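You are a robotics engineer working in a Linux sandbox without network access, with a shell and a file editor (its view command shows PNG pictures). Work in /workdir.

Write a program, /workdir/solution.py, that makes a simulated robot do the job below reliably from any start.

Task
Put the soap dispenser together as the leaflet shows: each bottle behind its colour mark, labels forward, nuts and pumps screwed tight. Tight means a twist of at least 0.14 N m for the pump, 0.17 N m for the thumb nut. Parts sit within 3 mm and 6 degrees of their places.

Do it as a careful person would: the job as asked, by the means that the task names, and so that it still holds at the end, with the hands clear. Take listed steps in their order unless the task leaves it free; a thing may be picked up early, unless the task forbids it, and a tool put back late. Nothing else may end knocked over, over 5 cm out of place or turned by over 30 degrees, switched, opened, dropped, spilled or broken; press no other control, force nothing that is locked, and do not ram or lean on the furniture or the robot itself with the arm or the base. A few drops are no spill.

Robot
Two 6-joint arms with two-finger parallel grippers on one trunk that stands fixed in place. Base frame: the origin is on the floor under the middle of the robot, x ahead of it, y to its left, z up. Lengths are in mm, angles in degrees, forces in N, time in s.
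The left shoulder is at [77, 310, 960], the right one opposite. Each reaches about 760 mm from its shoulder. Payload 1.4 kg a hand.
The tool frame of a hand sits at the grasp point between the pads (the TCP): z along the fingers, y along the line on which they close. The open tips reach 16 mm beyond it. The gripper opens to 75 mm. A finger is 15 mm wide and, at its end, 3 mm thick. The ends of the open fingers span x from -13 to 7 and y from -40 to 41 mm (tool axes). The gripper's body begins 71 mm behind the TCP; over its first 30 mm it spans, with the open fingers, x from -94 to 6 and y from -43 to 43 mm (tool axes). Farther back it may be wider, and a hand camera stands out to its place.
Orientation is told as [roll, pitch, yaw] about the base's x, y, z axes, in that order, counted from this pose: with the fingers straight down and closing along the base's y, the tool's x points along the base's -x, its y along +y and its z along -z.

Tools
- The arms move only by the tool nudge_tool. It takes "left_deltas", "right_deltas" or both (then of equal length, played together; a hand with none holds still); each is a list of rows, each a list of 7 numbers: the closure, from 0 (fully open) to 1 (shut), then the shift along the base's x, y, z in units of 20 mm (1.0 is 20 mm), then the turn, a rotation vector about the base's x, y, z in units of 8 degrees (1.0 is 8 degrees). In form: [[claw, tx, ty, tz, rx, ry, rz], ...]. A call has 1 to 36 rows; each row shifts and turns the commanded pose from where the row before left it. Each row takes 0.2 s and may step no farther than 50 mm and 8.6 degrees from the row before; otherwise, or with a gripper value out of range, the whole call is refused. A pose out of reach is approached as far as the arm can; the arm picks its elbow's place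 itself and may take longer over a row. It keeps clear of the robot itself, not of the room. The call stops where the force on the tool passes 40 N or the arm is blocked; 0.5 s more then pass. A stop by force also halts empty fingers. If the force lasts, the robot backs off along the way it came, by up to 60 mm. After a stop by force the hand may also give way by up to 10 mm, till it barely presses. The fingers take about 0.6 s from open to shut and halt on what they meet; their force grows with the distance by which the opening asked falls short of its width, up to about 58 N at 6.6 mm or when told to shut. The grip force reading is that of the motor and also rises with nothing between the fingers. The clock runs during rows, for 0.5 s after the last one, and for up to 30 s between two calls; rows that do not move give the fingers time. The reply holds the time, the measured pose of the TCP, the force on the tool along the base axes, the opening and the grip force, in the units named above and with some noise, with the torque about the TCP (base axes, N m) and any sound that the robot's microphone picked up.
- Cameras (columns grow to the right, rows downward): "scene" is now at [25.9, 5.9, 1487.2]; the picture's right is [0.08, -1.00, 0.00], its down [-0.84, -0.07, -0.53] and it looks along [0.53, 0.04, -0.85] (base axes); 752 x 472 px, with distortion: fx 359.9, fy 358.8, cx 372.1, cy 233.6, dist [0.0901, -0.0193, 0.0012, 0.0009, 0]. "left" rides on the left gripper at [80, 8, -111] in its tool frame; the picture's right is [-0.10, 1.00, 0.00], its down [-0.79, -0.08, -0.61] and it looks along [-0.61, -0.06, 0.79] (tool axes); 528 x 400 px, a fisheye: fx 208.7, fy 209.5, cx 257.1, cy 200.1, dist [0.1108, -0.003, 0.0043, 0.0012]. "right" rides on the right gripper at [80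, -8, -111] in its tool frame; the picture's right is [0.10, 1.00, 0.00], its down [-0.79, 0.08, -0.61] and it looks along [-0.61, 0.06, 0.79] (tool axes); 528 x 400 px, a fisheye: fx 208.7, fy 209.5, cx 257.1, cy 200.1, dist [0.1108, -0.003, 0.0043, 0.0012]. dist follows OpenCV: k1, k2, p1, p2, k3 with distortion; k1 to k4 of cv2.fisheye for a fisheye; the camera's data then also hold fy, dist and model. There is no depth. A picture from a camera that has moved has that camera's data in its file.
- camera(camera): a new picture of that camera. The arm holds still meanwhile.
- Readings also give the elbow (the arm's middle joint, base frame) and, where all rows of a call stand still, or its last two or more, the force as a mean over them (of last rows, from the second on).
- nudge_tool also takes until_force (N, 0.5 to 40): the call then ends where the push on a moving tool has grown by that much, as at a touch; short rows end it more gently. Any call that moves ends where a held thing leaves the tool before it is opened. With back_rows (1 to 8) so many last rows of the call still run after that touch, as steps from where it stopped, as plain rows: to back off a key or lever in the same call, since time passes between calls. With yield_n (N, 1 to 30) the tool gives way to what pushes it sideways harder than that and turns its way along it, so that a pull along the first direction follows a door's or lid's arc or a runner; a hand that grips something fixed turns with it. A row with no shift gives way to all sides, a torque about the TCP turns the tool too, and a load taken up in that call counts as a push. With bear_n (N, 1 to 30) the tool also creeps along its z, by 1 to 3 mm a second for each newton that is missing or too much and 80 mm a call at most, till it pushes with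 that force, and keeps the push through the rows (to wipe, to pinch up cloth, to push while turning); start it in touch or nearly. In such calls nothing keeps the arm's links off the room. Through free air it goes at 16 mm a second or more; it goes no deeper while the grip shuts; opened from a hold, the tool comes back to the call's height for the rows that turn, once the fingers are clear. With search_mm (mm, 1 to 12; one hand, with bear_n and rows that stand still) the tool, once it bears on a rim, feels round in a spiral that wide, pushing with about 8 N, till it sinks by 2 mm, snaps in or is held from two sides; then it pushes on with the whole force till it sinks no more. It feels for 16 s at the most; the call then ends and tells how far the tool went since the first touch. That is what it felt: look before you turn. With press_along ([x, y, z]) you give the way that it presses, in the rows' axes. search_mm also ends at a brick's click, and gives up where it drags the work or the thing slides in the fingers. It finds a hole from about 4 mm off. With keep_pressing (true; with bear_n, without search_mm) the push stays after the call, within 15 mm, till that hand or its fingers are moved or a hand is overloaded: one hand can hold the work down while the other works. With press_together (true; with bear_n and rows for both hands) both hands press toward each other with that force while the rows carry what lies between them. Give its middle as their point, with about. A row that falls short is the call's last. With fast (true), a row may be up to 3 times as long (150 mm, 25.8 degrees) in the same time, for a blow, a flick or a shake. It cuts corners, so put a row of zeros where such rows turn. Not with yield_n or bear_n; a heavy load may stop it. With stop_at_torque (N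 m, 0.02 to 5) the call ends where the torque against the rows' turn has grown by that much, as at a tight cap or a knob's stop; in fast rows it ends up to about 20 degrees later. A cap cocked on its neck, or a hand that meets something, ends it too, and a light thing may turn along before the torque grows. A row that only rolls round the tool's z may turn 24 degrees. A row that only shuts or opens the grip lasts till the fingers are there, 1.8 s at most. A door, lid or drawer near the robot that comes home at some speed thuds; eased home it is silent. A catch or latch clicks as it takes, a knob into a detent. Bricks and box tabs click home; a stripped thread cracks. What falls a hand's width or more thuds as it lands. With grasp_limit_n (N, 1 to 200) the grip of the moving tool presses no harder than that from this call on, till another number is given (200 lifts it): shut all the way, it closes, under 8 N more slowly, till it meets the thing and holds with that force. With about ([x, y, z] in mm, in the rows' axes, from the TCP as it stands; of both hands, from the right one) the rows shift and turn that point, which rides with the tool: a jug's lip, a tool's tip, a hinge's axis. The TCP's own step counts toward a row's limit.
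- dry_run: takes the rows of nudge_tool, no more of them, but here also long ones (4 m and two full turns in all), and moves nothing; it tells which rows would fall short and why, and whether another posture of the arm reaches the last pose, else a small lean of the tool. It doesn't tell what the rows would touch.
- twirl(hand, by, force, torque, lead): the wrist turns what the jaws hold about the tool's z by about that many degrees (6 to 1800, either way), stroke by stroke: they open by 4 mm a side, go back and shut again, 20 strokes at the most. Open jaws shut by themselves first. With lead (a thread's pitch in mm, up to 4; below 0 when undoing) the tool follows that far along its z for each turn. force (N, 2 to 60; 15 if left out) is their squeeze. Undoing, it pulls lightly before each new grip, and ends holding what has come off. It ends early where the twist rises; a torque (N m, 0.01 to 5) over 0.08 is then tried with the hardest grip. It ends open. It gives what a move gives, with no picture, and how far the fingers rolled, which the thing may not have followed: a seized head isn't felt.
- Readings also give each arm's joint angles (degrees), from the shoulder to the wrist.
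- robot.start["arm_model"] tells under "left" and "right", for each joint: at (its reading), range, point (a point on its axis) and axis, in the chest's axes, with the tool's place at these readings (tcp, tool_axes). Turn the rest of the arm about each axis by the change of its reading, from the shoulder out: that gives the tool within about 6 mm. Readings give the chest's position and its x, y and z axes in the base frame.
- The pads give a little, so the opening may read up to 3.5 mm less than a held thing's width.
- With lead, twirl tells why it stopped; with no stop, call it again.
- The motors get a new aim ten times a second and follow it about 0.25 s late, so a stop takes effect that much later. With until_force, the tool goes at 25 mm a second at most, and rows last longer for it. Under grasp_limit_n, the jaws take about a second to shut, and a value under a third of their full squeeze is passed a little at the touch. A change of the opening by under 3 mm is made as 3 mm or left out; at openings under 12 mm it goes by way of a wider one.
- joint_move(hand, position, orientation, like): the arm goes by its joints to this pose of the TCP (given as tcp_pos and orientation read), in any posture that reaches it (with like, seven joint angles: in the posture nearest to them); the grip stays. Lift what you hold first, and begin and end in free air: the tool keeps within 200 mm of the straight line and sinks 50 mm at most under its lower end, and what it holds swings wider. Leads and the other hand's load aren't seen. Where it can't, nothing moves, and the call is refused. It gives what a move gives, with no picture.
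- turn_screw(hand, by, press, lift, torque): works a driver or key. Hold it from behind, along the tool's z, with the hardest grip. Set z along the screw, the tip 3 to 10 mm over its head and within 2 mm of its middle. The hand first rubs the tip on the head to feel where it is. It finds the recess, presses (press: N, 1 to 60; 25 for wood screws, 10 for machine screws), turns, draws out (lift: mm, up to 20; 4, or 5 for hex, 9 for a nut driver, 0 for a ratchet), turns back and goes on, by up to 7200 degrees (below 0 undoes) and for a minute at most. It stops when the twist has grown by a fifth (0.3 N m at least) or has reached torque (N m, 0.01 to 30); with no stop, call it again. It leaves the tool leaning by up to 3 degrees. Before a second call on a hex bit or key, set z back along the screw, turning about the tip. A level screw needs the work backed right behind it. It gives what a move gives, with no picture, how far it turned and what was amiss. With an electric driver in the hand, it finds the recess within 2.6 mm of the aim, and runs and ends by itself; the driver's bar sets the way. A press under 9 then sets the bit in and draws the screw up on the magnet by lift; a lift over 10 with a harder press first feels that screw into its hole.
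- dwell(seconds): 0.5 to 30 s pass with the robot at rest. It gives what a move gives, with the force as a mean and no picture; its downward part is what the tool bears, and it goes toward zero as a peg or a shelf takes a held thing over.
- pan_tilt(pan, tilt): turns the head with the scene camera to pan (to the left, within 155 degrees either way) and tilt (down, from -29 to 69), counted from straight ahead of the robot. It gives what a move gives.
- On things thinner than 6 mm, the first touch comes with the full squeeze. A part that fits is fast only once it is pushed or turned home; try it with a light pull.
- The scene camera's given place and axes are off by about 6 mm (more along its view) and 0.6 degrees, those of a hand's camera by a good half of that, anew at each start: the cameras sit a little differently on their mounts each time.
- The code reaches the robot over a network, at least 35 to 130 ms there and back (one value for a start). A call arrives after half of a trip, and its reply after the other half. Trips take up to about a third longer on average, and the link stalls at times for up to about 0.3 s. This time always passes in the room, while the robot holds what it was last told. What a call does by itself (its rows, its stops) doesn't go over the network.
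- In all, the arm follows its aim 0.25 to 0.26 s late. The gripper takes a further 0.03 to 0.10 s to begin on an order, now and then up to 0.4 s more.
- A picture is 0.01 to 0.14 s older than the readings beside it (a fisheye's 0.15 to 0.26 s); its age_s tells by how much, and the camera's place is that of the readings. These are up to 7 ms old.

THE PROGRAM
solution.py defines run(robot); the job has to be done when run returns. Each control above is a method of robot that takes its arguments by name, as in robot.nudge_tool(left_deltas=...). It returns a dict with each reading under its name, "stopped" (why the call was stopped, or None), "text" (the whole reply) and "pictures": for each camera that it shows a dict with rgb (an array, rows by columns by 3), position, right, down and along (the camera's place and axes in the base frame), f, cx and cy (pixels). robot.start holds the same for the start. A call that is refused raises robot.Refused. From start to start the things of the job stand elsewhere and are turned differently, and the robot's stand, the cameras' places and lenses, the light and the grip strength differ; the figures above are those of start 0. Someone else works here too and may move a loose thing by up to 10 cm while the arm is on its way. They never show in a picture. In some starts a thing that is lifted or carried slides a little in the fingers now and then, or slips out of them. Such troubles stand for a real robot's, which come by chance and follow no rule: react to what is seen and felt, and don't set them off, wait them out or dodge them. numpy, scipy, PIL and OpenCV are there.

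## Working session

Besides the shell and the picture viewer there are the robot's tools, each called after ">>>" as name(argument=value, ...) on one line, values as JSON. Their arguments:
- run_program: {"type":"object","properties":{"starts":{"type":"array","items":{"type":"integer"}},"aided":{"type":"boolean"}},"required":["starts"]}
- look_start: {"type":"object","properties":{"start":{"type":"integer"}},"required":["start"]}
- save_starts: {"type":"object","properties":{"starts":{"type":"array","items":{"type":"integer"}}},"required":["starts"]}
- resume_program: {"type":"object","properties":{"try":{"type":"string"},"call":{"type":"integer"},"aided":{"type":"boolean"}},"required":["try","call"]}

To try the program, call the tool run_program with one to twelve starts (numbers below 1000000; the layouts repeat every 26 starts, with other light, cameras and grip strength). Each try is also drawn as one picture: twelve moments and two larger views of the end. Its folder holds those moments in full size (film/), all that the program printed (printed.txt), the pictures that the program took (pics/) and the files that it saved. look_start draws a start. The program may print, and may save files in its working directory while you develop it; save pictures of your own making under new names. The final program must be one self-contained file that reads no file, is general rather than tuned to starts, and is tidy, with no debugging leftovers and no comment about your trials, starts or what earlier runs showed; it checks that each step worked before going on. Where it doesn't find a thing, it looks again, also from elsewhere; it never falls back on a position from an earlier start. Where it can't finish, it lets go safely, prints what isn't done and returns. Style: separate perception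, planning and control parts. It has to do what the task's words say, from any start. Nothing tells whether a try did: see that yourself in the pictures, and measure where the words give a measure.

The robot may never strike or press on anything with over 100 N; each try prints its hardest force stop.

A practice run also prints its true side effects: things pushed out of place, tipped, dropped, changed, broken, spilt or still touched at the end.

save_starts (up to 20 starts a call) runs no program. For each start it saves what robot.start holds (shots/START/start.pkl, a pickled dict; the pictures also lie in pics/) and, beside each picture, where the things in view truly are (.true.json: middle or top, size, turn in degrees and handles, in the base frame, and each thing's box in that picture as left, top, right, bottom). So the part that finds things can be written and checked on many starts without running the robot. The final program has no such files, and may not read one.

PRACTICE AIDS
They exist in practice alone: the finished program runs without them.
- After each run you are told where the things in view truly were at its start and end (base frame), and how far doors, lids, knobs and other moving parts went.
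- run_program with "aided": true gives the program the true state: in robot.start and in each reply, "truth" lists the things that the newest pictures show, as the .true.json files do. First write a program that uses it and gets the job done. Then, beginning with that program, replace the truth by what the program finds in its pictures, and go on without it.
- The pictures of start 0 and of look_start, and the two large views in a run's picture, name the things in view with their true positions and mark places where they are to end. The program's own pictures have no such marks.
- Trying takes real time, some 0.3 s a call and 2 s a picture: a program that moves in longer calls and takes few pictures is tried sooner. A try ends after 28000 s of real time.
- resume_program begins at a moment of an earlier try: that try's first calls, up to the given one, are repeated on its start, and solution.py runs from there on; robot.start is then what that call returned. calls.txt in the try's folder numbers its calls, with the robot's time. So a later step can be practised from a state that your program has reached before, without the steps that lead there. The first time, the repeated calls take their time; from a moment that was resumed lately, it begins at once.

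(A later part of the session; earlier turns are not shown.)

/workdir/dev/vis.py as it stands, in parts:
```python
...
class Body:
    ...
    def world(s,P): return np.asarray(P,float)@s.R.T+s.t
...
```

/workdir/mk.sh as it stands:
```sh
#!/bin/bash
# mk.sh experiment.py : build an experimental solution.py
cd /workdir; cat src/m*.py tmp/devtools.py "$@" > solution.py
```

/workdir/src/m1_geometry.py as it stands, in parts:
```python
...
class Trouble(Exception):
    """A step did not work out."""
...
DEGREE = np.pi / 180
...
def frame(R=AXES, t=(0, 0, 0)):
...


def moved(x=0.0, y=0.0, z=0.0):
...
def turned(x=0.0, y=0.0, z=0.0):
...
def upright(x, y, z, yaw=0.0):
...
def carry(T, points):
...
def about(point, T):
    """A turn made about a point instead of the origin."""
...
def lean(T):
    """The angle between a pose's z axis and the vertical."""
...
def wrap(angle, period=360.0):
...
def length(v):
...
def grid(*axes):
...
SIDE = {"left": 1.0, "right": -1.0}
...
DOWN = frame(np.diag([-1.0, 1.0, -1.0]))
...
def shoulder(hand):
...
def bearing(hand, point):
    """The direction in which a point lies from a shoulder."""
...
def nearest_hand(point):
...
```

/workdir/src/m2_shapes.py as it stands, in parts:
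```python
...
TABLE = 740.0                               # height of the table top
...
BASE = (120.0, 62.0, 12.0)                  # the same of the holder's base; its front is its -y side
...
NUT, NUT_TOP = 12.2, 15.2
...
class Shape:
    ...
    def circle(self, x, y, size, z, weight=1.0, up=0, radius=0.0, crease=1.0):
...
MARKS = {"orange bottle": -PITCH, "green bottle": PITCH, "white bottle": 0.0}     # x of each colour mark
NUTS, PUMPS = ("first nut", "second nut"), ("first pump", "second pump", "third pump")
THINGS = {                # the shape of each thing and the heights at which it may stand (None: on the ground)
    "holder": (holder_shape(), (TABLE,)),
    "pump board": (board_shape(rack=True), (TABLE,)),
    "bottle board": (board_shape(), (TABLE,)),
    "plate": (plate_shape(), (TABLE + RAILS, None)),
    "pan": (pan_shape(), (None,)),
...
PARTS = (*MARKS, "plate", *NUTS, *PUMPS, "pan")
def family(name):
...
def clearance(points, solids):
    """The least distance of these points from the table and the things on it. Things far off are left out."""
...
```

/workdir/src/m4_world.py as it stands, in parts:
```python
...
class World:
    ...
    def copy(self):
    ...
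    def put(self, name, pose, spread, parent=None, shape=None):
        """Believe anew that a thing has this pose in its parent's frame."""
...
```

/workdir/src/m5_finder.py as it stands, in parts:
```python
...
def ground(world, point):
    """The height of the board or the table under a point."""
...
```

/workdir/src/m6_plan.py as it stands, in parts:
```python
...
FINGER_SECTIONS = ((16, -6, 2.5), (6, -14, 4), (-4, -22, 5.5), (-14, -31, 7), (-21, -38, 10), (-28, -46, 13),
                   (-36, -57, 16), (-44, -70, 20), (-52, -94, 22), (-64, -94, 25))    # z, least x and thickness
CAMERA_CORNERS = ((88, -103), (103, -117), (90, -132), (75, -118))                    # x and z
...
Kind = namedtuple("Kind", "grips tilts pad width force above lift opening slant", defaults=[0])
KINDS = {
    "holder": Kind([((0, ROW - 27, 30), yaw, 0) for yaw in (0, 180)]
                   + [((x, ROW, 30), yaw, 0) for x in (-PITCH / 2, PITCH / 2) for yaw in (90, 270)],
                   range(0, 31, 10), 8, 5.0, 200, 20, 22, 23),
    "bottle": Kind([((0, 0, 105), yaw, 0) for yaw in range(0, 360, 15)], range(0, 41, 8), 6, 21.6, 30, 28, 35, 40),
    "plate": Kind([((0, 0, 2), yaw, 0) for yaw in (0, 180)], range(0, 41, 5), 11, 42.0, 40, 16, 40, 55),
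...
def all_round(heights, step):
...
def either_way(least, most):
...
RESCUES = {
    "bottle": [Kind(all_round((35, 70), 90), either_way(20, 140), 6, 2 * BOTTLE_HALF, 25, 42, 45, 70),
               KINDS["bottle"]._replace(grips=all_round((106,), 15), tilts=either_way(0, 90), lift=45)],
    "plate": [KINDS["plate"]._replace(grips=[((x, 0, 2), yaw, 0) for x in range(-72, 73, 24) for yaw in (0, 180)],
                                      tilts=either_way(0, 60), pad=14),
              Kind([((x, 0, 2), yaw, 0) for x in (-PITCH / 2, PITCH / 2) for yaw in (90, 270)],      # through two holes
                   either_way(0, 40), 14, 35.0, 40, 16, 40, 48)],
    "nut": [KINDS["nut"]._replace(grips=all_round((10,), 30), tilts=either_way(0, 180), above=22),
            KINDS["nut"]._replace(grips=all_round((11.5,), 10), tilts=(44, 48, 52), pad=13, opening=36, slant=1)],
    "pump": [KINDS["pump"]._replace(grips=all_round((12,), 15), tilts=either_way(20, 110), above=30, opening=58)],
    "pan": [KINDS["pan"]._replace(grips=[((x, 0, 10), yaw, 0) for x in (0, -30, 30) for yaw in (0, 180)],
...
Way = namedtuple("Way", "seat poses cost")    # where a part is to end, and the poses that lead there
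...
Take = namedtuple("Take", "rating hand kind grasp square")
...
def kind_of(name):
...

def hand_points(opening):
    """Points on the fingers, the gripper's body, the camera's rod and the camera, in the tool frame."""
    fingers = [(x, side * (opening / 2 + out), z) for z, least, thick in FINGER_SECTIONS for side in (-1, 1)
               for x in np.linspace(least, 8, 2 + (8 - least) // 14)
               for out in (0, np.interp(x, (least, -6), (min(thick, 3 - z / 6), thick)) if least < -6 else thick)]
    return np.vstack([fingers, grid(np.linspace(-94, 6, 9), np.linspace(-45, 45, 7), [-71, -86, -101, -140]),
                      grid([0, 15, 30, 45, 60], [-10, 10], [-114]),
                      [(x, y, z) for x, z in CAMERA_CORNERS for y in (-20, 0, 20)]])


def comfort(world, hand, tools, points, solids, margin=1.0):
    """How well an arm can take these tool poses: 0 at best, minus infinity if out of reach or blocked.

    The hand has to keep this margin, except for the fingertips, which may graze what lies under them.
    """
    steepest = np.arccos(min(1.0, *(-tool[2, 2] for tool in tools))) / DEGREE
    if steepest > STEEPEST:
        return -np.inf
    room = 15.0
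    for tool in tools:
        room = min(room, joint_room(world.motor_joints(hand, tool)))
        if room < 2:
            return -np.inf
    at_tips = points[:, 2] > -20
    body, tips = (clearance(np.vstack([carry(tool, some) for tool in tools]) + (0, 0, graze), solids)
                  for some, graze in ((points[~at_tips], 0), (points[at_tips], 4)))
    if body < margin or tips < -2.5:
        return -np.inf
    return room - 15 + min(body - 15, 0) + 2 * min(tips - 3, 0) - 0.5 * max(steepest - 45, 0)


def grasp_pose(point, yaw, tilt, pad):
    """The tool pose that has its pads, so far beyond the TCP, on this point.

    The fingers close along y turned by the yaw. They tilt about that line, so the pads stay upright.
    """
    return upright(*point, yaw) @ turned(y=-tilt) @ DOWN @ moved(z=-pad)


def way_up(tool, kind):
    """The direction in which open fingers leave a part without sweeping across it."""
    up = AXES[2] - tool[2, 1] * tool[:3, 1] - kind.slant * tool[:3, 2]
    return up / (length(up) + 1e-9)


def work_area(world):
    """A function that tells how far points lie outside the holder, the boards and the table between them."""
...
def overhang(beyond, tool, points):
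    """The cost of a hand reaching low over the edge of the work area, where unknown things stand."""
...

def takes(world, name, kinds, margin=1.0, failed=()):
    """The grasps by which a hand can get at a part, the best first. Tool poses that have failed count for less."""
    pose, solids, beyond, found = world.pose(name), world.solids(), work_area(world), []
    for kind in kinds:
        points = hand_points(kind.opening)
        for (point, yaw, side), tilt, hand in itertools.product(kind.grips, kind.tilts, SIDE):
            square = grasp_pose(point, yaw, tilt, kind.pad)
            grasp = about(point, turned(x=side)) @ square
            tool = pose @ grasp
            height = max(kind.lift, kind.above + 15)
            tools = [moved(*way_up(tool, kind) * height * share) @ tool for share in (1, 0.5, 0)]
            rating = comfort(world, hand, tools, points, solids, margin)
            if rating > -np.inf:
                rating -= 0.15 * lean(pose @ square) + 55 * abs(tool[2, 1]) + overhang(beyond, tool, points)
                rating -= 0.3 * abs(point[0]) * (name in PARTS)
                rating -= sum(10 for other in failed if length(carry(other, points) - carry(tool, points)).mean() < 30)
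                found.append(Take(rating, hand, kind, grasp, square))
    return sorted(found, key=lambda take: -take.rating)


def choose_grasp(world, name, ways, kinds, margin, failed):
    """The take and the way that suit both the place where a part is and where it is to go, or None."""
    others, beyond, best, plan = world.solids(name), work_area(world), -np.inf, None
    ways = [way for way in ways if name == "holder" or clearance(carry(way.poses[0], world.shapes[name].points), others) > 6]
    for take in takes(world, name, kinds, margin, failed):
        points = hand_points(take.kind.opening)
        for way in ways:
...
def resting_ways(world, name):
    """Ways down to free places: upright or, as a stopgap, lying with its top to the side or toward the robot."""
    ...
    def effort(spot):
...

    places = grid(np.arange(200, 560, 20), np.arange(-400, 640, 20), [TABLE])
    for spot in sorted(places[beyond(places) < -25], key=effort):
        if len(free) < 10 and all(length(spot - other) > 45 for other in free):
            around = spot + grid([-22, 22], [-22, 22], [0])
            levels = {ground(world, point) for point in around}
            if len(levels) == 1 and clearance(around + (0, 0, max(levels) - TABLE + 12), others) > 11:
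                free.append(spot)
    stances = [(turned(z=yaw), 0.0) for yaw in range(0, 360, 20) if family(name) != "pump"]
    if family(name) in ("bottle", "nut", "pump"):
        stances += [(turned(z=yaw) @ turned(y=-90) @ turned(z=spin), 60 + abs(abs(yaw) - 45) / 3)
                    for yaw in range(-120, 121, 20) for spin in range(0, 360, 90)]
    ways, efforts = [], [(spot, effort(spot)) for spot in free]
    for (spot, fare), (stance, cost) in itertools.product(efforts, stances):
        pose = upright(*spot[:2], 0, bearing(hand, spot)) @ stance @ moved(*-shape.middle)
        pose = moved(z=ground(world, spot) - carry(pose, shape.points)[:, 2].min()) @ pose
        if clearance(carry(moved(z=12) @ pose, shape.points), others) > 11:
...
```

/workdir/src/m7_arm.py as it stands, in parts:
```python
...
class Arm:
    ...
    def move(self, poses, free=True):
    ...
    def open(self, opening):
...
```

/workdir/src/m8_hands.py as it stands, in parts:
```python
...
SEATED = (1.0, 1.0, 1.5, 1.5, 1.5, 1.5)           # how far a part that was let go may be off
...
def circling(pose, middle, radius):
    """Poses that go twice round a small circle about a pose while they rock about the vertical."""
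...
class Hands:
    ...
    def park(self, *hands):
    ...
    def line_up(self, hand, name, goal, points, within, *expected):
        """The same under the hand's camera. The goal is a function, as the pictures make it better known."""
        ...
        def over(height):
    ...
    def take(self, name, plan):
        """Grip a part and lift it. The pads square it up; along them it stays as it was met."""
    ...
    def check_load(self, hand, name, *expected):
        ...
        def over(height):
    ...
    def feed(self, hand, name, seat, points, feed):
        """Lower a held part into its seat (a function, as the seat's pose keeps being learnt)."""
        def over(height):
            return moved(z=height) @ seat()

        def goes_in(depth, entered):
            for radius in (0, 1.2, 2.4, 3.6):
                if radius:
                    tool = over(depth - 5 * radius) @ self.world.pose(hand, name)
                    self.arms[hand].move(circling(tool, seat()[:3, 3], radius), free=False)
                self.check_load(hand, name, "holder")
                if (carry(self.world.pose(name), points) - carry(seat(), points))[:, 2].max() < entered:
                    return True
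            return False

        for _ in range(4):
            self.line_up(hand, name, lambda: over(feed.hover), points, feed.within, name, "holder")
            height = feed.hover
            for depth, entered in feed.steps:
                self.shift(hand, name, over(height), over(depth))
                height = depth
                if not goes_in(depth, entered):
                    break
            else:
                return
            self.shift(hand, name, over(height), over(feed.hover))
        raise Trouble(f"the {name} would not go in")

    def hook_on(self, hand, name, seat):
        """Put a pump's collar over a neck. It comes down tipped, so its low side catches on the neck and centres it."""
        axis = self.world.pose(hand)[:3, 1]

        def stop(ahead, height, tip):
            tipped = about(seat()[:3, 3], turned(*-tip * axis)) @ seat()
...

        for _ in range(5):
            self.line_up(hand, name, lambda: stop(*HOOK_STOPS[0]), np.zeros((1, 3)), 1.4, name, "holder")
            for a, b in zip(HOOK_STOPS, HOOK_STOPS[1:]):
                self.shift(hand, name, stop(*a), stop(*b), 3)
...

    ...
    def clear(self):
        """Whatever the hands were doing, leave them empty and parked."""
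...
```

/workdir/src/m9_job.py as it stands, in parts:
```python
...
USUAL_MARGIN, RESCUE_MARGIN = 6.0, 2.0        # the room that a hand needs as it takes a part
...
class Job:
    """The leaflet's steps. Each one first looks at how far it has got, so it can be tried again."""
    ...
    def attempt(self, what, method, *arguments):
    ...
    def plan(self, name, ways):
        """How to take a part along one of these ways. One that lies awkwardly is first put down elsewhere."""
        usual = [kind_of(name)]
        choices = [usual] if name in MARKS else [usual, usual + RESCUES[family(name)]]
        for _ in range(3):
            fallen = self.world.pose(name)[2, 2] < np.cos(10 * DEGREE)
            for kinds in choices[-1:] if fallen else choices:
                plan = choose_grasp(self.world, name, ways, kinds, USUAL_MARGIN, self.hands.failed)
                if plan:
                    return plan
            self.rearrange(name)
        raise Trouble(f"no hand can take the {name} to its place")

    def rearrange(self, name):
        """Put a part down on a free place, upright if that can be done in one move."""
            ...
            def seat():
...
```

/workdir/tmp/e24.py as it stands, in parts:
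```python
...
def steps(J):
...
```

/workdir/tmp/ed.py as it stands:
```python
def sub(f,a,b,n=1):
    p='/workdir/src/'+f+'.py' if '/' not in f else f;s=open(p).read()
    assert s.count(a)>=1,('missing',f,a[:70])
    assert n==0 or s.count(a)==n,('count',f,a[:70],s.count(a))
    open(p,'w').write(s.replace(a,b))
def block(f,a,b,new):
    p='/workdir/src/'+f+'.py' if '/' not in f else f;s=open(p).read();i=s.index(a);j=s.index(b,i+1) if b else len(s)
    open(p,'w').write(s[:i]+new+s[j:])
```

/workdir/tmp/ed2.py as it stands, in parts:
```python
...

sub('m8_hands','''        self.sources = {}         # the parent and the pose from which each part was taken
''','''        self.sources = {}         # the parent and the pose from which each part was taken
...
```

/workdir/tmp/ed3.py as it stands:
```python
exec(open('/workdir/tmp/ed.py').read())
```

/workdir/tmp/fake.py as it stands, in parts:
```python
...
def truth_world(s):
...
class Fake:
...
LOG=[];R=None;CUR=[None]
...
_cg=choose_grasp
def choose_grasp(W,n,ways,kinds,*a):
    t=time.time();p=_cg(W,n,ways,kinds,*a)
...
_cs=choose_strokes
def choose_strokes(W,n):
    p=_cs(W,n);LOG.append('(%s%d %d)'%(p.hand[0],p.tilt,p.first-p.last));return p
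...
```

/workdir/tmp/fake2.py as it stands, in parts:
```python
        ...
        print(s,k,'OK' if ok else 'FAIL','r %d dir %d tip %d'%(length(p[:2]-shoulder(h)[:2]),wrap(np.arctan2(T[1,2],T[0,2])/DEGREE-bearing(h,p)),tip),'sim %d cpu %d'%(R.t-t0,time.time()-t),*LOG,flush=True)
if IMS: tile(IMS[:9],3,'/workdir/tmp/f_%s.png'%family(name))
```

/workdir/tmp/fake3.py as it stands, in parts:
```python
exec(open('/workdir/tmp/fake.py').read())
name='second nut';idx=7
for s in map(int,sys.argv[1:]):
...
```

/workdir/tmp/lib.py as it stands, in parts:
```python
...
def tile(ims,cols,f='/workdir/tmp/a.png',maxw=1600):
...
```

```bash
cd /workdir && rm -rf tmp/src_old6 && cp -r src tmp/src_old6 && cat > tmp/edit40.py <<'EOF'
exec(open('/workdir/tmp/ed.py').read())
# finger points on their own
block('m6_plan','def hand_points(opening):','def comfort(','''def finger_points(opening):
    return np.array([(x, side * (opening / 2 + out), z) for z, least, thick in FINGER_SECTIONS for side in (-1, 1)
                     for x in np.linspace(least, 8, 2 + (8 - least) // 14)
                     for out in (0, np.interp(x, (least, -6.01, 8), (min(thick, 3 - z / 6), thick, thick)))])


def hand_points(opening):
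    """Points on the fingers, the gripper's body, the camera's rod and the camera, in the tool frame."""
    return np.vstack([finger_points(opening), grid(np.linspace(-94, 6, 9), np.linspace(-45, 45, 7), [-71, -86, -101, -140]),
                      grid([0, 15, 30, 45, 60], [-10, 10], [-114]),
                      [(x, y, z) for x, z in CAMERA_CORNERS for y in (-20, 0, 20)]])


''')
sub('m6_plan','np.interp(x, (least, -6.01, 8), (min(thick, 3 - z / 6), thick, thick)))])','np.interp(x, (least - 1, -6), (min(thick, 3 - z / 6), thick)))])')
block('m6_plan','def takes(','def choose_grasp(','''def takes(world, name, kinds, margin=1.0, failed=()):
    """The grasps by which a hand can get at a part, the best first. Tool poses that have failed count for less.

    The shutting fingers may scrape what the part lies on, but must not meet anything beside it.
    """
    pose, solids, others, beyond, found = world.pose(name), world.solids(), world.solids(name), work_area(world), []
    floor = (-np.inf, -np.inf, max(TABLE, carry(pose, world.shapes[name].points)[:, 2].min()) + 3)
    for kind in kinds:
        points, height = hand_points(kind.opening), max(kind.lift, kind.above + 15)
        swept = np.vstack([finger_points(opening) for opening in np.linspace(kind.width, kind.opening, 3)])
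        for (point, yaw, side), tilt, hand in itertools.product(kind.grips, kind.tilts, SIDE):
            square, grasp = (about(point, turned(x=turn)) @ grasp_pose(point, yaw, tilt, kind.pad)
                             for turn in (90 * round(side / 90), side))
            tool = pose @ grasp
            tools = [moved(*way_up(tool, kind) * height * share) @ tool for share in (1, 0.5, 0)]
            rating = comfort(world, hand, tools, points, solids, margin)
            gap = clearance(np.maximum(carry(tool, swept), floor), others) if rating > -np.inf else 0
            if gap > 1:
                rating -= 0.15 * lean(pose @ square) + 55 * abs(tool[2, 1]) + overhang(beyond, tool, points)
                rating -= 0.3 * abs(point[0]) * (name in PARTS) + 2 * max(0, 3 - gap)
                rating -= sum(10 for other in failed if length(carry(other, points) - carry(tool, points)).mean() < 30)
                found.append(Take(rating, hand, kind, grasp, square))
    return sorted(found, key=lambda take: -take.rating)


''')
block('m6_plan','    "nut": [KINDS["nut"]._replace(grips=all_round((10,), 30)','    "pump": [KINDS["pump"]._replace','''    "nut": [KINDS["nut"]._replace(grips=all_round((10,), 10), tilts=either_way(0, 180), above=22, opening=38),
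            KINDS["nut"]._replace(grips=all_round((11.5,), 10), tilts=(44, 48, 52), pad=13, opening=36, slant=1),
            Kind([((0, 0, NUT_TOP / 2), yaw, 90) for yaw in (0, 180)],                                # by its faces
                 either_way(0, 180), 11, NUT_TOP, 30, 24, 40, 30)],
''')
sub('m6_plan','[KINDS["plate"]._replace(grips=[((x, 0, 2), yaw, 0)','[KINDS["plate"]._replace(grips=[((x, 0, 2.5), yaw, 0)')
block('m9_job','        usual = [kind_of(name)]','            self.rearrange(name)\n        raise Trouble(f"no hand can take the {name} to its place")','''        usual = [kind_of(name)]
        for _ in range(4):
            choices = [usual] if self.world.pose(name)[2, 2] > np.cos(10 * DEGREE) else []
            if name not in (*MARKS, *NUTS):
                choices.append(usual + RESCUES[family(name)])
            for kinds in choices:
                plan = choose_grasp(self.world, name, ways, kinds, USUAL_MARGIN, self.hands.failed)
                if plan:
                    return plan
''')
block('m8_hands','        def goes_in(depth, entered):','        for _ in range(4):\n            self.line_up(hand, name, lambda: over(feed.hover)','''        def goes_in(depth, entered):
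            for radius in (0, 1.2, 2.4, 3.6):
                if radius:
                    tool = over(depth - 5 * radius) @ self.world.pose(hand, name)
                    self.arms[hand].move(circling(tool, seat()[:3, 3], radius), free=False)
                self.check_load(hand, name, "holder")
                off = carry(self.world.pose(name), points) - carry(seat(), points)
                if off[:, 2].max() < entered:
                    return length(off[:, :2]).min() < 2.5 + 2 * feed.within       # or else it has gone down beside
            return False

''')
EOF
python3 tmp/edit40.py && cat tmp/lib.py | head -30
cat > tmp/fake4.py <<'EOF'
exec(open('/workdir/tmp/fake.py').read())
# nut fallen against the holder or a board, in any stance; planning only
IMS=[];name='second nut';idx=7;N=int(sys.argv[1])
for s in map(int,sys.argv[2:]):
    CUR[0]=None;R=Fake(s);P=truth_world(s);J=Job(R);st_=J.steps()
    for x in st_[:idx]: J.attempt(*x)
    J.hands.park(*SIDE);J0=copy.deepcopy((J.world.copy().__dict__,{h:{k:v for k,v in a.__dict__.items() if k not in('robot','world','reply')} for h,a in J.hands.arms.items()}))
    rng=np.random.default_rng(s);sh=THINGS[name][0]
    for k in range(N):
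        d=copy.deepcopy(J0);J.world.__dict__=d[0];J.hands.parked={'left','right'};W=J.world
        for h in d[1]: J.hands.arms[h].__dict__.update(d[1][h])
        while 1:
            q=np.array([rng.choice([-1,1])*120,22,0])+rng.normal(0,35,3)*(1,1,0);p=carry(W.pose('holder'),q);tip=rng.choice([0,90,90,180])
            on=(abs(q[:2])<BASE[:2]).all()
            T=upright(*p[:2],0,rng.uniform(0,360))@turned(x=tip)@moved(*-sh.middle);T=moved(z=(TABLE+BASE[2] if on else ground(W,p))-carry(T,sh.rows[:,:3])[:,2].min())@T
            c=clearance(carry(moved(z=3)@T,sh.rows[:,:3]),W.solids(name))
            if c>1.5: break
        W.put(name,T,SEATED);LOG.clear();t=time.time();t0=R.t
        with contextlib.redirect_stdout(None): ok=J.attempt(*st_[idx])
        print(s,'OK' if ok else 'FAIL','(%d,%d) tip %d'%(*q[:2],tip),'far' if length(p-shoulder(nearest_hand(p)))>length(W.pose('holder')[:3,3]-shoulder(nearest_hand(p))) else 'near','cpu %d'%(time.time()-t),*[l for l in LOG if l[0]!='('],flush=True)
        if not ok:
            im=np.full((450,500,3),255,np.uint8)
            for n in W.shapes:
                for q in carry(W.pose(n),W.shapes[n].rows[:,:3]): cv2.circle(im,(int(310-q[1]/2),int(380-q[0]/2)),1 if n==name else 0,(0,0,255) if n==name else (0,0,0),-1)
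            cv2.putText(im,'%d %d tip %d takes %d ways %d'%(s,k,tip,len(takes(W,name,RESCUES[family(name)])),len(resting_ways(W,name))),(5,70),0,.5,(255,0,0));IMS.append(im[50:310])
if IMS: tile(IMS[:9],3,'/workdir/tmp/f_%s.png'%sys.argv[2])
EOF
export OMP_NUM_THREADS=1; (timeout 560 python3 tmp/fake4.py 5 0 1 2 3 4 > tmp/f4a.txt 2>&1 &); timeout 560 python3 tmp/fake4.py 5 5 6 7 8 9 > tmp/f4b.txt 2>&1; sleep 5; cut -c1-170 tmp/f4a.txt tmp/f4b.txt
```

```text
import glob,json,pickle,time,sys,os
for _f in sorted(glob.glob('/workdir/src/m*.py')): exec(compile(open(_f).read(),_f,'exec'))
np.set_printoptions(suppress=True,linewidth=200,precision=2)
def truth(s):
    T={}
    for c in ('scene','left','right'):
        for t in json.load(open(f'/workdir/shots/{s%26}/pics/000_{c}.true.json'))['things']: T[(t['name'],tuple(t['centre']))]=t
    return list(T.values())
def true_poses(tr):
    out={};n={'pump':0,'nut':0}
    for t in tr:
        k={'dispenser holder':'holder','lock plate':'plate','thumb nut':'nut','drip pan':'pan','pump':'pump','bottle board':'bottle board','pump board':'pump board','shampoo refill bottle':'orange bottle','conditioner refill bottle':'white bottle','body wash refill bottle':'green bottle'}.get(t['name'])
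        if not k: continue
        T=upright(*t['centre'][:2],t['foot_top_z'][0],t['yaw'])
        if k=='pump': T=T@moved(0,5.5,60)
        if k in n: n[k]+=1;k+=f' {n[k]}'
        out[k]=T
    return out
def shape_of(k):
    return holder_shape() if k=='holder' else board_shape(k[0]=='p') if 'board' in k else bottle_shape(k.split()[0]) if 'bottle' in k else plate_shape() if k=='plate' else pan_shape() if k=='pan' else nut_shape() if 'nut' in k else pump_shape()
def draw(world,view,names=None,sc=2,crop=True,rgb=None,pad=15):
    O=[view.outline(world.shapes[n],world.pose(n),world.solids(n)) for n in names or world.shapes];uv=np.vstack([o.pixels for o in O]);h,w=view.free.shape
    x0,y0,x1,y1=0,0,w,h
    if crop and len(uv): x0,y0=np.maximum(uv.min(0)-pad,0).astype(int);x1,y1=np.minimum(uv.max(0)+pad,[w,h]).astype(int)
    im=(255*np.clip(view.light/view.middle*.3,0,1)**(1/2.2)*(.6+.4*view.free[...,None])).astype(np.uint8)
    im=cv2.resize(np.ascontiguousarray(im[y0:y1,x0:x1,::-1]),None,fx=sc,fy=sc,interpolation=cv2.INTER_CUBIC)
    for u,v in uv: cv2.circle(im,(int(((u-x0+.5)*sc-.5)*16),int(((v-y0+.5)*sc-.5)*16)),11,(255,0,255),-1,cv2.LINE_AA,4)
    return im
def tile(ims,cols,f='/workdir/tmp/a.png',maxw=1600):
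    ims=list(ims);rows=[]
0 FAIL (115,44) tip 90 near cpu 5 senu:NONE
0 FAIL (165,55) tip 180 near cpu 8 senu:NONE
0 OK (-118,-59) tip 180 near cpu 16 senu:l50>41[-23,-15 COST|14,2]8s senu:l50>40[-22,-9|2,5] senu:l10>10[-1,0|25,21]
0 OK (-142,17) tip 90 near cpu 12 senu:l30>30[-13,-1 COST|9,17] senu:l38>52[-17,-3|3,15]4s senu:l10>10[-1,0|25,21]
0 OK (172,69) tip 90 near cpu 12 senu:r0>0[-1,0 COST|14,24] senu:r38>52[-22,-3|3,16]5s senu:r0>0[0,0|24,22]
1 FAIL (101,42) tip 90 near cpu 3 senu:NONE
1 FAIL (-162,-1) tip 90 near cpu 19 senu:l20>20[-10,0 COST|7,25] senu:l0>0[0,0 COST|14,14] senu:l0>0[0,0 COST|14,14] senu:l0>0[0,0 COST|14,14]4s
1 FAIL (-108,-6) tip 90 near cpu 3 senu:NONE
1 OK (-157,54) tip 0 near cpu 2 senu:l0>0[-8,-3|15,24]
1 OK (162,11) tip 0 near cpu 2 senu:r0>0[0,0|17,22]
2 OK (108,49) tip 90 near cpu 14 senu:r14>14[-28,0 COST|5,25] senu:l50>40[-31,-9|5,5]6s senu:r0>0[0,0|19,25]
2 OK (-130,10) tip 90 near cpu 16 senu:l28>28[-31,-5 COST|14,17] senu:l0>0[0,0 COST|21,25] senu:l50>40[-16,-9|8,5] senu:l0>0[0,0|25,25]
2 FAIL (-100,0) tip 90 near cpu 3 senu:NONE
2 OK (191,-35) tip 180 near cpu 20 senu:l50>41[-34,-16 COST|10,2]11s senu:r50>40[-10,-10|14,4]5s senu:r0>0[0,0|25,25]
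2 OK (203,31) tip 180 near cpu 22 senu:l50>41[-34,-16 COST|3,2]13s senu:r50>40[-10,-11|14,3]4s senu:r0>0[0,0|25,25]
3 FAIL (-132,12) tip 90 near cpu 3 senu:NONE
3 FAIL (136,13) tip 180 far cpu 3 senu:NONE
3 OK (174,41) tip 0 far cpu 1 senu:l10>10[-2,0|14,25]
3 OK (187,12) tip 90 far cpu 10 senu:l0>0[0,0 COST|16,25] senu:l50>40[-11,-9|13,5] senu:l0>0[0,0|25,25]
3 FAIL (143,-76) tip 90 far cpu 14 senu:r30>30[-4,0 COST|15,22] senu:r0>0[0,0 COST|21,25] senu:r0>0[0,0 COST|21,25] senu:r0>0[0,0 COST|21,25]
4 FAIL (113,80) tip 180 near cpu 4 senu:NONE
5 FAIL (-139,-5) tip 90 near cpu 3 senu:NONE
5 FAIL (117,-18) tip 180 far cpu 4 senu:NONE
5 OK (139,19) tip 90 far cpu 10 senu:l30>30[-15,0 COST|18,19] senu:l50>40[-11,-9|13,5]4s senu:l0>0[0,0|25,25]
5 OK (145,-47) tip 90 far cpu 12 senu:l10>10[-6,0 COST|9,25]5s senu:l50>40[-10,-9|14,5] senu:l0>0[0,0|25,25]
5 OK (149,0) tip 90 far cpu 10 senu:l0>0[-16,0 COST|2,25] senu:l50>40[-10,-9|14,5] senu:l0>0[0,0|25,25]
6 OK (142,74) tip 90 near cpu 10 senu:l20>20[-11,0 COST|10,25] senu:l50>40[-12,-9|12,5] senu:l0>0[0,0|25,24]
6 OK (-74,84) tip 0 far cpu 1 senu:l0>0[-7,0|7,22]
6 FAIL (-107,-8) tip 180 far cpu 3 senu:NONE
6 OK (-112,53) tip 90 far cpu 5 senu:r51>40[-33,-9|3,5] senu:l0>0[0,0|25,22]
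6 OK (114,46) tip 0 near cpu 9 senu:NONE senu:l30>30[-14,0|8,15]5s senu:l0>0[0,0|25,24]
7 FAIL (130,12) tip 90 near cpu 3 senu:NONE
7 OK (-208,3) tip 90 far cpu 7 senu:l38>52[-19,-3|5,19]4s senu:l0>0[0,0|25,22]
7 OK (-136,-12) tip 90 far cpu 10 senu:l30>30[-10,0 COST|19,20] senu:l50>40[-10,-9|22,5] senu:l0>0[0,0|25,22]
7 OK (118,52) tip 90 near cpu 12 senu:l20>20[-5,0 COST|19,25] senu:l50>40[-19,-9|5,5]4s senu:l0>0[0,0|25,22]
7 OK (-136,26) tip 90 far cpu 10 senu:l10>10[-24,0 COST|10,25] senu:l50>40[-20,-9|5,5]5s senu:l0>0[0,0|25,22]
8 FAIL (73,-25) tip 90 far cpu 3 senu:NONE
8 OK (-153,53) tip 90 near cpu 5 senu:l38>52[-31,-3|5,19] senu:l10>10[-1,0|25,25]
8 OK (118,52) tip 0 far cpu 6 senu:NONE senu:l10>10[-1,0|16,25] senu:l10>10[-1,0|25,25]
8 OK (-110,-35) tip 180 near cpu 16 senu:r50>40[-24,-11 COST|10,5]7s senu:r38>52[-23,-5|5,13]5s senu:l30>30[-4,0|25,25]
8 FAIL (-148,-30) tip 180 near cpu 7 senu:NONE
9 OK (-111,-35) tip 180 far cpu 14 senu:l50>41[-20,-12 COST|10,2]6s senu:l50>40[-22,-9|2,5] senu:l0>0[0,0|25,23]
9 FAIL (135,30) tip 180 near cpu 5 senu:NONE
9 OK (83,-42) tip 90 near cpu 10 senu:l0>0[0,0 COST|21,25] senu:l50>40[-10,-9|17,5] senu:l0>0[0,0|25,23]
9 OK (-119,39) tip 0 far cpu 7 senu:NONE senu:r52>52[-22,-8|3,10] senu:l0>0[0,0|25,23]
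9 OK (93,87) tip 180 near cpu 17 senu:r50>40[-18,-7 COST|7,7]7s senu:r38>52[-24,-4|5,14]5s senu:l0>0[0,0|25,23]
```

```bash
cd /workdir && ls runs | head -3; ls -d runs/* | wc -l; for f in $(grep -l -E "STOP" runs/*/trace.txt); do awk -v f=$f '/ (take|bring|feed|travel|lift|line_up|put_down|hook_on|leave_on_thread|drag|let_go|tighten|point) /{last=$3" "$4" "$5" "$6; if($3=="take"){tk=$2; nm=$4" "$5}} /INJECTED/{inj=$2} /STOP/{ if($2-inj>3 || inj=="") print substr(f,6,8), $2-tk "s after take", nm, "| in", last, "|", $5,$6,$7,$8,$9,$10}' $f; done | cut -c1-150 | tail -60
```

```text
003_start7
004_start0
005_start0
116
024_star 9s after take first nut | in travel right   | stopped in row 26 (right hand):
024_star 30s after take first nut | in travel right   | stopped in row 4 (right hand):
024_star 86s after take second nut | in TROUBLE in line_up the | stopped in row 3 (right hand):
024_star 33s after take white bottle | in travel left   | stopped in row 13 (left hand):
027_star 50s after take plate  | in line_up right plate 1.2 | stopped in row 8 (right hand):
027_star 18s after take orange bottle | in lift left orange bottle | stopped in row 5 (left hand):
027_star 26s after take white bottle | in travel left   | stopped in row 5 (left hand):
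027_star 18s after take green bottle | in lift left green bottle | stopped in row 1 (left hand):
027_star 24s after take white bottle | in travel left   | stopped in row 6 (left hand):
027_star 29s after take orange bottle | in travel left   | stopped in row 29 (left hand):
033_star 19s after take green bottle | in lift left green bottle | stopped in row 5 (left hand):
034_star 27s after take first nut | in lift right first nut | stopped in row 5 (right hand):
034_star 34s after take second nut | in travel right   | stopped in row 6 (right hand):
034_star 30s after take second nut | in travel right   | stopped in row 6 (right hand):
034_star 19s after take second nut | in lift left second nut | stopped in row 5 (left hand):
034_star 26s after take pan  | in travel left   | stopped in row 11 (left hand):
034_star 30s after take second nut | in lift right second nut | stopped in row 5 (right hand):
034_star 34s after take second nut | in travel left   | stopped in row 8 (left hand):
034_star 39s after take plate  | in travel right   | stopped in row 18 (right hand):
034_star 18s after take green bottle | in lift left green bottle | stopped in row 5 (left hand):
034_star 22s after take green bottle | in travel left   | stopped in row 1 (left hand):
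034_star 34s after take plate  | in lift right plate  | stopped in row 5 (right hand):
036_star 19s after take white bottle | in lift left white bottle | stopped in row 5 (left hand):
036_star 32s after take first nut | in lift right first nut | stopped in row 5 (right hand):
036_star 40s after take second nut | in lift left second nut | stopped in row 5 (left hand):
036_star 33s after take orange bottle | in travel left   | stopped in row 7 (left hand):
036_star 89s after take second nut | in travel left   | stopped in row 23 (left hand):
037_star 128s after take  | in travel right   | stopped in row 4 (right hand):
```

View /workdir/tmp/f_5.png

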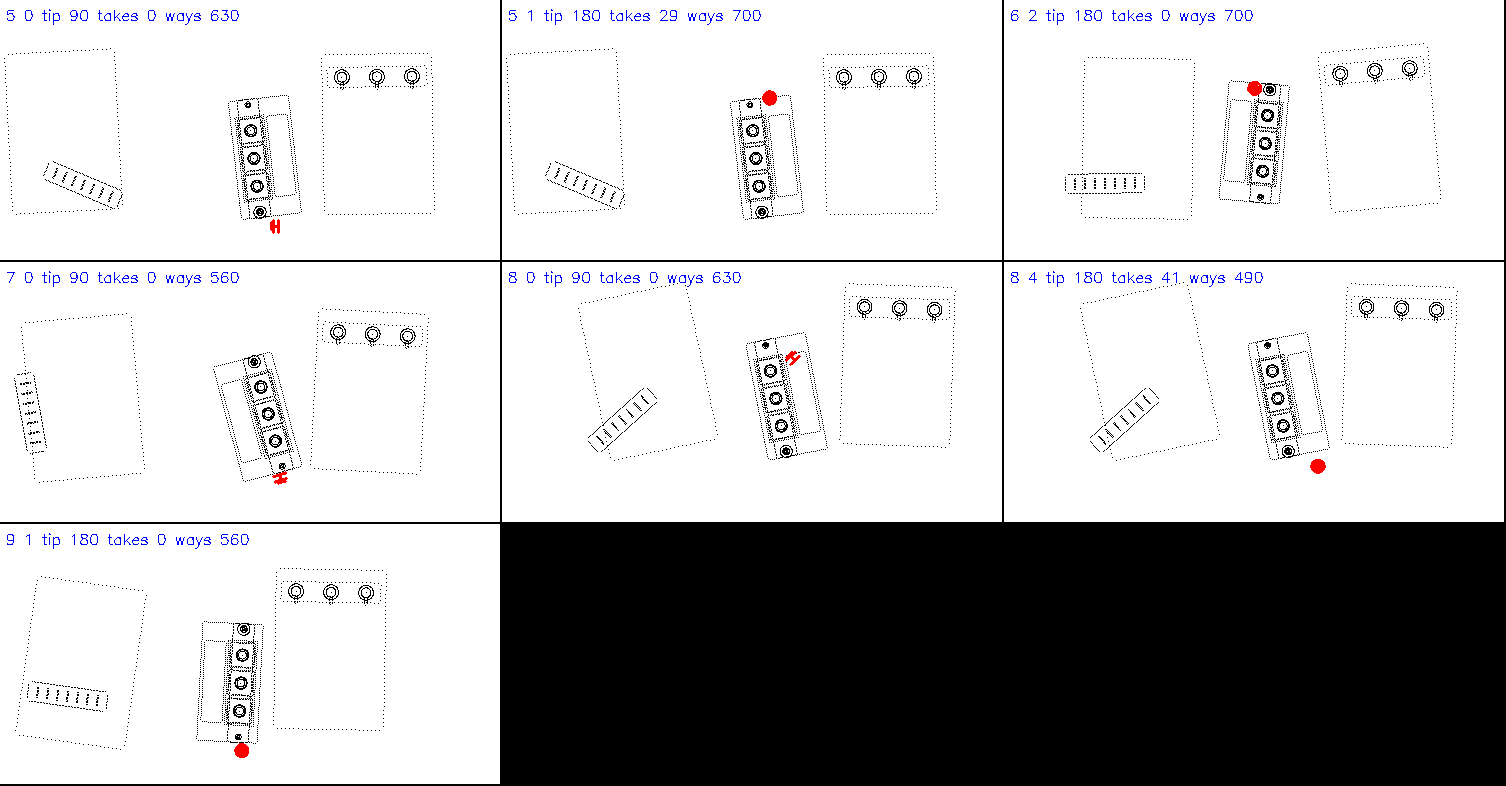

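```bash
cd /workdir && cat > tmp/edit41.py <<'EOF'
exec(open('/workdir/tmp/ed.py').read())
block('m6_plan','    stances = [(turned(z=yaw), 0.0) for yaw in range(0, 360, 20) if','def choose_strokes(','''    stances = [(yaw, 0, 0, 0.0) for yaw in range(0, 360, 20) if name not in PUMPS]          # yaw, tip, spin and cost
    if name in (*MARKS, *NUTS, *PUMPS):
        stances += [(yaw, 90, spin, 60 + abs(abs(yaw) - 45) / 3) for yaw in range(-120, 121, 20) for spin in (0, 90, 180, 270)]
    if name in NUTS:
        stances += [(yaw, 180, spin, 140.0) for yaw in (-45, 45) for spin in (0, 90, 180, 270)]
    ways, efforts, points = [], [(spot, effort(spot)) for spot in free], hand_points(kind_of(name).opening)
    for (spot, fare), (yaw, tip, spin, cost) in itertools.product(efforts, stances):
        yaw += bearing(hand, spot)
        pose = upright(*spot[:2], 0, yaw) @ turned(y=-tip) @ turned(z=spin) @ moved(*-shape.middle)
        pose = moved(z=ground(world, spot) - carry(pose, shape.points)[:, 2].min()) @ pose
        if tip and name in NUTS:          # a tilted hand has to take it from there
            cost -= comfort(world, hand, [grasp_pose(carry(pose, shape.middle) + (0, 0, 2), yaw, 50, 11)], points, others, 8)
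        if cost < np.inf and clearance(carry(moved(z=12) @ pose, shape.points), others) > 11:
            ways.append(Way(pose, [moved(z=45) @ pose, pose], cost + fare))
    return sorted(ways, key=lambda way: way.cost)


''')
sub('m6_plan','''Kind([((0, 0, NUT_TOP / 2), yaw, 90) for yaw in (0, 180)],                                # by its faces
                 either_way(0, 180), 11, NUT_TOP, 30, 24, 40, 30)],''','''Kind([((0, 0, 10), yaw, side) for yaw in range(0, 360, 15) for side in (-20, 20)],
                 (-20, 0, 20, 40, 160, 180, 200, 220), 13, 24.0, 40, 22, 40, 34),
            Kind([((0, 0, NUT_TOP / 2), yaw, side) for yaw in (0, 180) for side in (70, 90, 110)],      # by its faces
                 either_way(0, 180), 11, NUT_TOP, 30, 24, 40, 30)],''')
sub('m9_job','        for _ in range(4):\n            choices','        for _ in range(5):\n            choices')
EOF
python3 tmp/edit41.py
export OMP_NUM_THREADS=1; (timeout 570 python3 tmp/fake4.py 5 0 1 2 3 4 > tmp/f4a.txt 2>&1 &); timeout 570 python3 tmp/fake4.py 5 5 6 7 8 9 > tmp/f4b.txt 2>&1; sleep 3; cat tmp/f4a.txt tmp/f4b.txt | sed 's/senu://g' | cut -c1-150 | grep -E "FAIL|COST.*COST|Error"; cat tmp/f4a.txt tmp/f4b.txt | wc -l
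```

```text
0 FAIL (115,44) tip 90 near cpu 4 NONE
0 OK (165,55) tip 180 near cpu 21 r10>10[-4,-3 COST|18,16]4s r50>41[-28,-13 COST|9,1]8s r30>40[-11,0|21,24] r0>0[0,0|25,22]
1 FAIL (101,42) tip 90 near cpu 3 NONE
2 FAIL (-100,0) tip 90 near cpu 4 NONE
3 FAIL (-132,12) tip 90 near cpu 4 NONE
3 OK (136,13) tip 180 far cpu 20 l10>10[-19,-3 COST|8,25] l50>40[-18,-12 COST|16,7]7s l30>40[-7,0|21,25] l0>0[0,0|25,25]
4 OK (113,80) tip 180 near cpu 20 l0>0[-26,-1 COST|6,18] l50>40[-32,-10 COST|16,4]7s l50>40[-14,-9|16,5] l0>0[0,0|25,22]
5 FAIL (-139,-5) tip 90 near cpu 3 NONE
5 OK (117,-18) tip 180 far cpu 16 l0>0[0,-1 COST|14,25] l50>40[-18,-7 COST|16,7]5s l50>20[-13,0|16,25] l0>0[0,0|25,25]
6 OK (-107,-8) tip 180 far cpu 20 l34>20[-30,0 COST|13,24] l50>40[-26,-7 COST|7,7]6s l50>40[-14,-9|16,5]5s l0>0[0,0|25,24]
7 FAIL (130,12) tip 90 near cpu 4 NONE
8 FAIL (73,-25) tip 90 far cpu 8 r53>20[-54,-5|7,19]
8 OK (-148,-30) tip 180 near cpu 25 l0>0[-10,-1 COST|18,25]5s r50>41[-26,-21 COST|7,2]8s r50>40[-17,-9|22,5]4s l30>30[-4,0|25,25]
9 FAIL (135,30) tip 180 near cpu 5 NONE
50
```

```bash
cd /workdir && cat > tmp/edit42.py <<'EOF'
exec(open('/workdir/tmp/ed.py').read())
block('m6_plan','def grasp_pose(','def way_up(','''def grasp_pose(point, yaw, tilt, pad, side=0.0):
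    """The tool pose that has its pads, so far beyond the TCP, on this point.

    The fingers close along y turned by the yaw. They tilt about that line, which is level unless they lean to the side.
    """
    return upright(*point, yaw) @ turned(x=side) @ turned(y=-tilt) @ DOWN @ moved(z=-pad)


''')
sub('m6_plan','''            square, grasp = (about(point, turned(x=turn)) @ grasp_pose(point, yaw, tilt, kind.pad)
                             for turn in (90 * round(side / 90), side))
''','''            askew = wrap(side, 90)
            grasp, square = (grasp_pose(point, yaw, tilt, kind.pad, turn) for turn in (side, side - askew))
''')
sub('m6_plan','rating -= 0.15 * lean(pose @ square) + 55 * abs(tool[2, 1]) + overhang(beyond, tool, points)\n                rating -= 0.3 * abs(point[0]) * (name in PARTS) + 2 * max(0, 3 - gap)','rating -= 0.15 * lean(pose @ square) + 55 * abs((pose @ square)[2, 1]) + abs(askew)\n                rating -= overhang(beyond, tool, points) + 0.3 * abs(point[0]) * (name in PARTS) + 2 * max(0, 3 - gap)')
EOF
python3 tmp/edit42.py
export OMP_NUM_THREADS=1; (timeout 570 python3 tmp/fake.py $(seq 0 25) > tmp/reg_new.txt 2>&1 &); timeout 570 python3 tmp/fake4.py 5 0 2 3 4 5 6 8 > tmp/f4b.txt 2>&1; cat tmp/f4b.txt | sed 's/senu://g' | cut -c1-150 | grep -E "FAIL|COST.*COST|Error"; cat tmp/f4b.txt | wc -l; sleep 20; grep -c "put together" tmp/reg_new.txt; grep -E "NONE|Could|Not done|Error" tmp/reg_new.txt | cut -c1-400; grep -o "[a-z]*an:[^ ]*" tmp/reg_new.txt | tr '\n' ' '
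```

```text
0 FAIL (115,44) tip 90 near cpu 6 NONE
0 OK (165,55) tip 180 near cpu 30 r10>10[-4,-3 COST|18,16]5s r50>41[-28,-13 COST|9,1]11s r38>52[-23,-3|6,18]5s r0>0[0,0|25,22]
2 FAIL (-100,0) tip 90 near cpu 3 NONE
3 FAIL (-132,12) tip 90 near cpu 4 NONE
3 OK (136,13) tip 180 far cpu 21 l10>10[-19,-3 COST|8,25] l50>40[-18,-12 COST|16,7]7s l38>52[-16,-3|5,19]4s l0>0[0,0|25,25]
4 OK (113,80) tip 180 near cpu 22 l0>0[-26,-1 COST|6,18] l50>40[-32,-10 COST|16,4]7s l50>40[-14,-9|16,5]4s l0>0[0,0|25,22]
5 FAIL (-139,-5) tip 90 near cpu 4 NONE
5 OK (117,-18) tip 180 far cpu 23 l0>0[0,-1 COST|14,25]4s l50>40[-18,-7 COST|16,7]8s l50>40[-10,-9|14,5] l0>0[0,0|25,25]
6 OK (-107,-8) tip 180 far cpu 22 l28>20[-33,0 COST|13,24] l50>40[-26,-7 COST|7,7]6s l50>40[-14,-9|16,5]5s l0>0[0,0|25,24]
8 FAIL (73,-25) tip 90 far cpu 4 NONE
8 OK (-148,-30) tip 180 near cpu 29 l0>0[-10,-1 COST|18,25]6s r50>41[-26,-21 COST|7,2]10s r50>40[-17,-9|22,5]5s l30>30[-4,0|25,25]
35
26
```

```bash
cd /workdir; grep -c "put together" tmp/reg_new.txt; grep -E "NONE|Could|Not done|Error" tmp/reg_new.txt | cut -c1-300; sed -n 2p tmp/reg_new.txt | cut -c1-700; grep -o "papa:[^ ]*" tmp/reg_new.txt | tr '\n' ' '; grep -n "askew" src/m6_plan.py
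```

```text
26
0 sim 1654 pics 151 cpu 14 room 2.8 hoho:l0>0[0,0|19,25] grbo:l0>0[0,0|20,25] whbo:l0>0[0,0|20,17] orbo:l16>16[-2,0|19,25] plpl:r20>20[-2,0|25,20] finu:r40>40[-6,0|25,15] (l0 240) senu:r0>0[0,0|25,22] (r0 240) fipu:r30>30[-5,0|13,25] (l10 230) sepu:r25>25[-5,0|13,14] (l10 230) thpu:r20>20[-6,0|13,14] (l10 230) papa:l0>16[0,-12|25,5]
papa:l0>16[0,-12|25,5] papa:l0>16[0,-12|25,5] papa:l0>16[0,-12|25,5] papa:l0>16[-2,-12|25,5] papa:l10>21[-1,-14|25,4] papa:l0>16[0,-12|25,5] papa:l10>17[-1,-12|21,5] papa:l0>16[-6,-12|25,5] papa:l20>23[-5,-15|24,4] papa:l0>16[0,-12|25,5] papa:l0>16[-4,-13|25,5] papa:l20>23[-6,-15|11,4] papa:l0>16[0,-12|25,5] papa:l0>16[0,-12|25,5] papa:l10>17[-1,-13|25,5] papa:l0>16[-5,-12|25,5] papa:l0>16[-4,-12|25,5] papa:l0>16[0,-12|25,5] papa:l0>16[0,-12|25,5] papa:l0>16[0,-12|25,5] papa:l10>21[-1,-16|25,4] papa:l10>17[-12,-13|13,5] papa:l0>16[0,-12|25,5] papa:l0>16[0,-12|25,5] papa:l20>23[-3,-15|24,4] papa:l10>17[-3,-13|25,5] 148:            askew = wrap(side, 90)
149:            grasp, square = (grasp_pose(point, yaw, tilt, kind.pad, turn) for turn in (side, side - askew))
155:                rating -= 0.15 * lean(pose @ square) + 55 * abs((pose @ square)[2, 1]) + abs(askew)
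342:    askew = abs(wrap(np.arctan2(rays[:, 2, 1], rays[:, 2, 0]) / DEGREE - places[:, 2], 180))
343:    return np.min([560 - right[:, 1:4].max(1), 590 - right.max(1), 595 - askew - right[:, 2],
```

```bash
cd /workdir && echo "TRIES=5" > tmp/x5.py && ./mk.sh tmp/x5.py && python3 -c "import ast;ast.parse(open('solution.py').read())" && df -h /workdir | tail -1 && du -sh runs
```

```text
/dev/vda        252G   15G   68G  18% /
13G	runs
```

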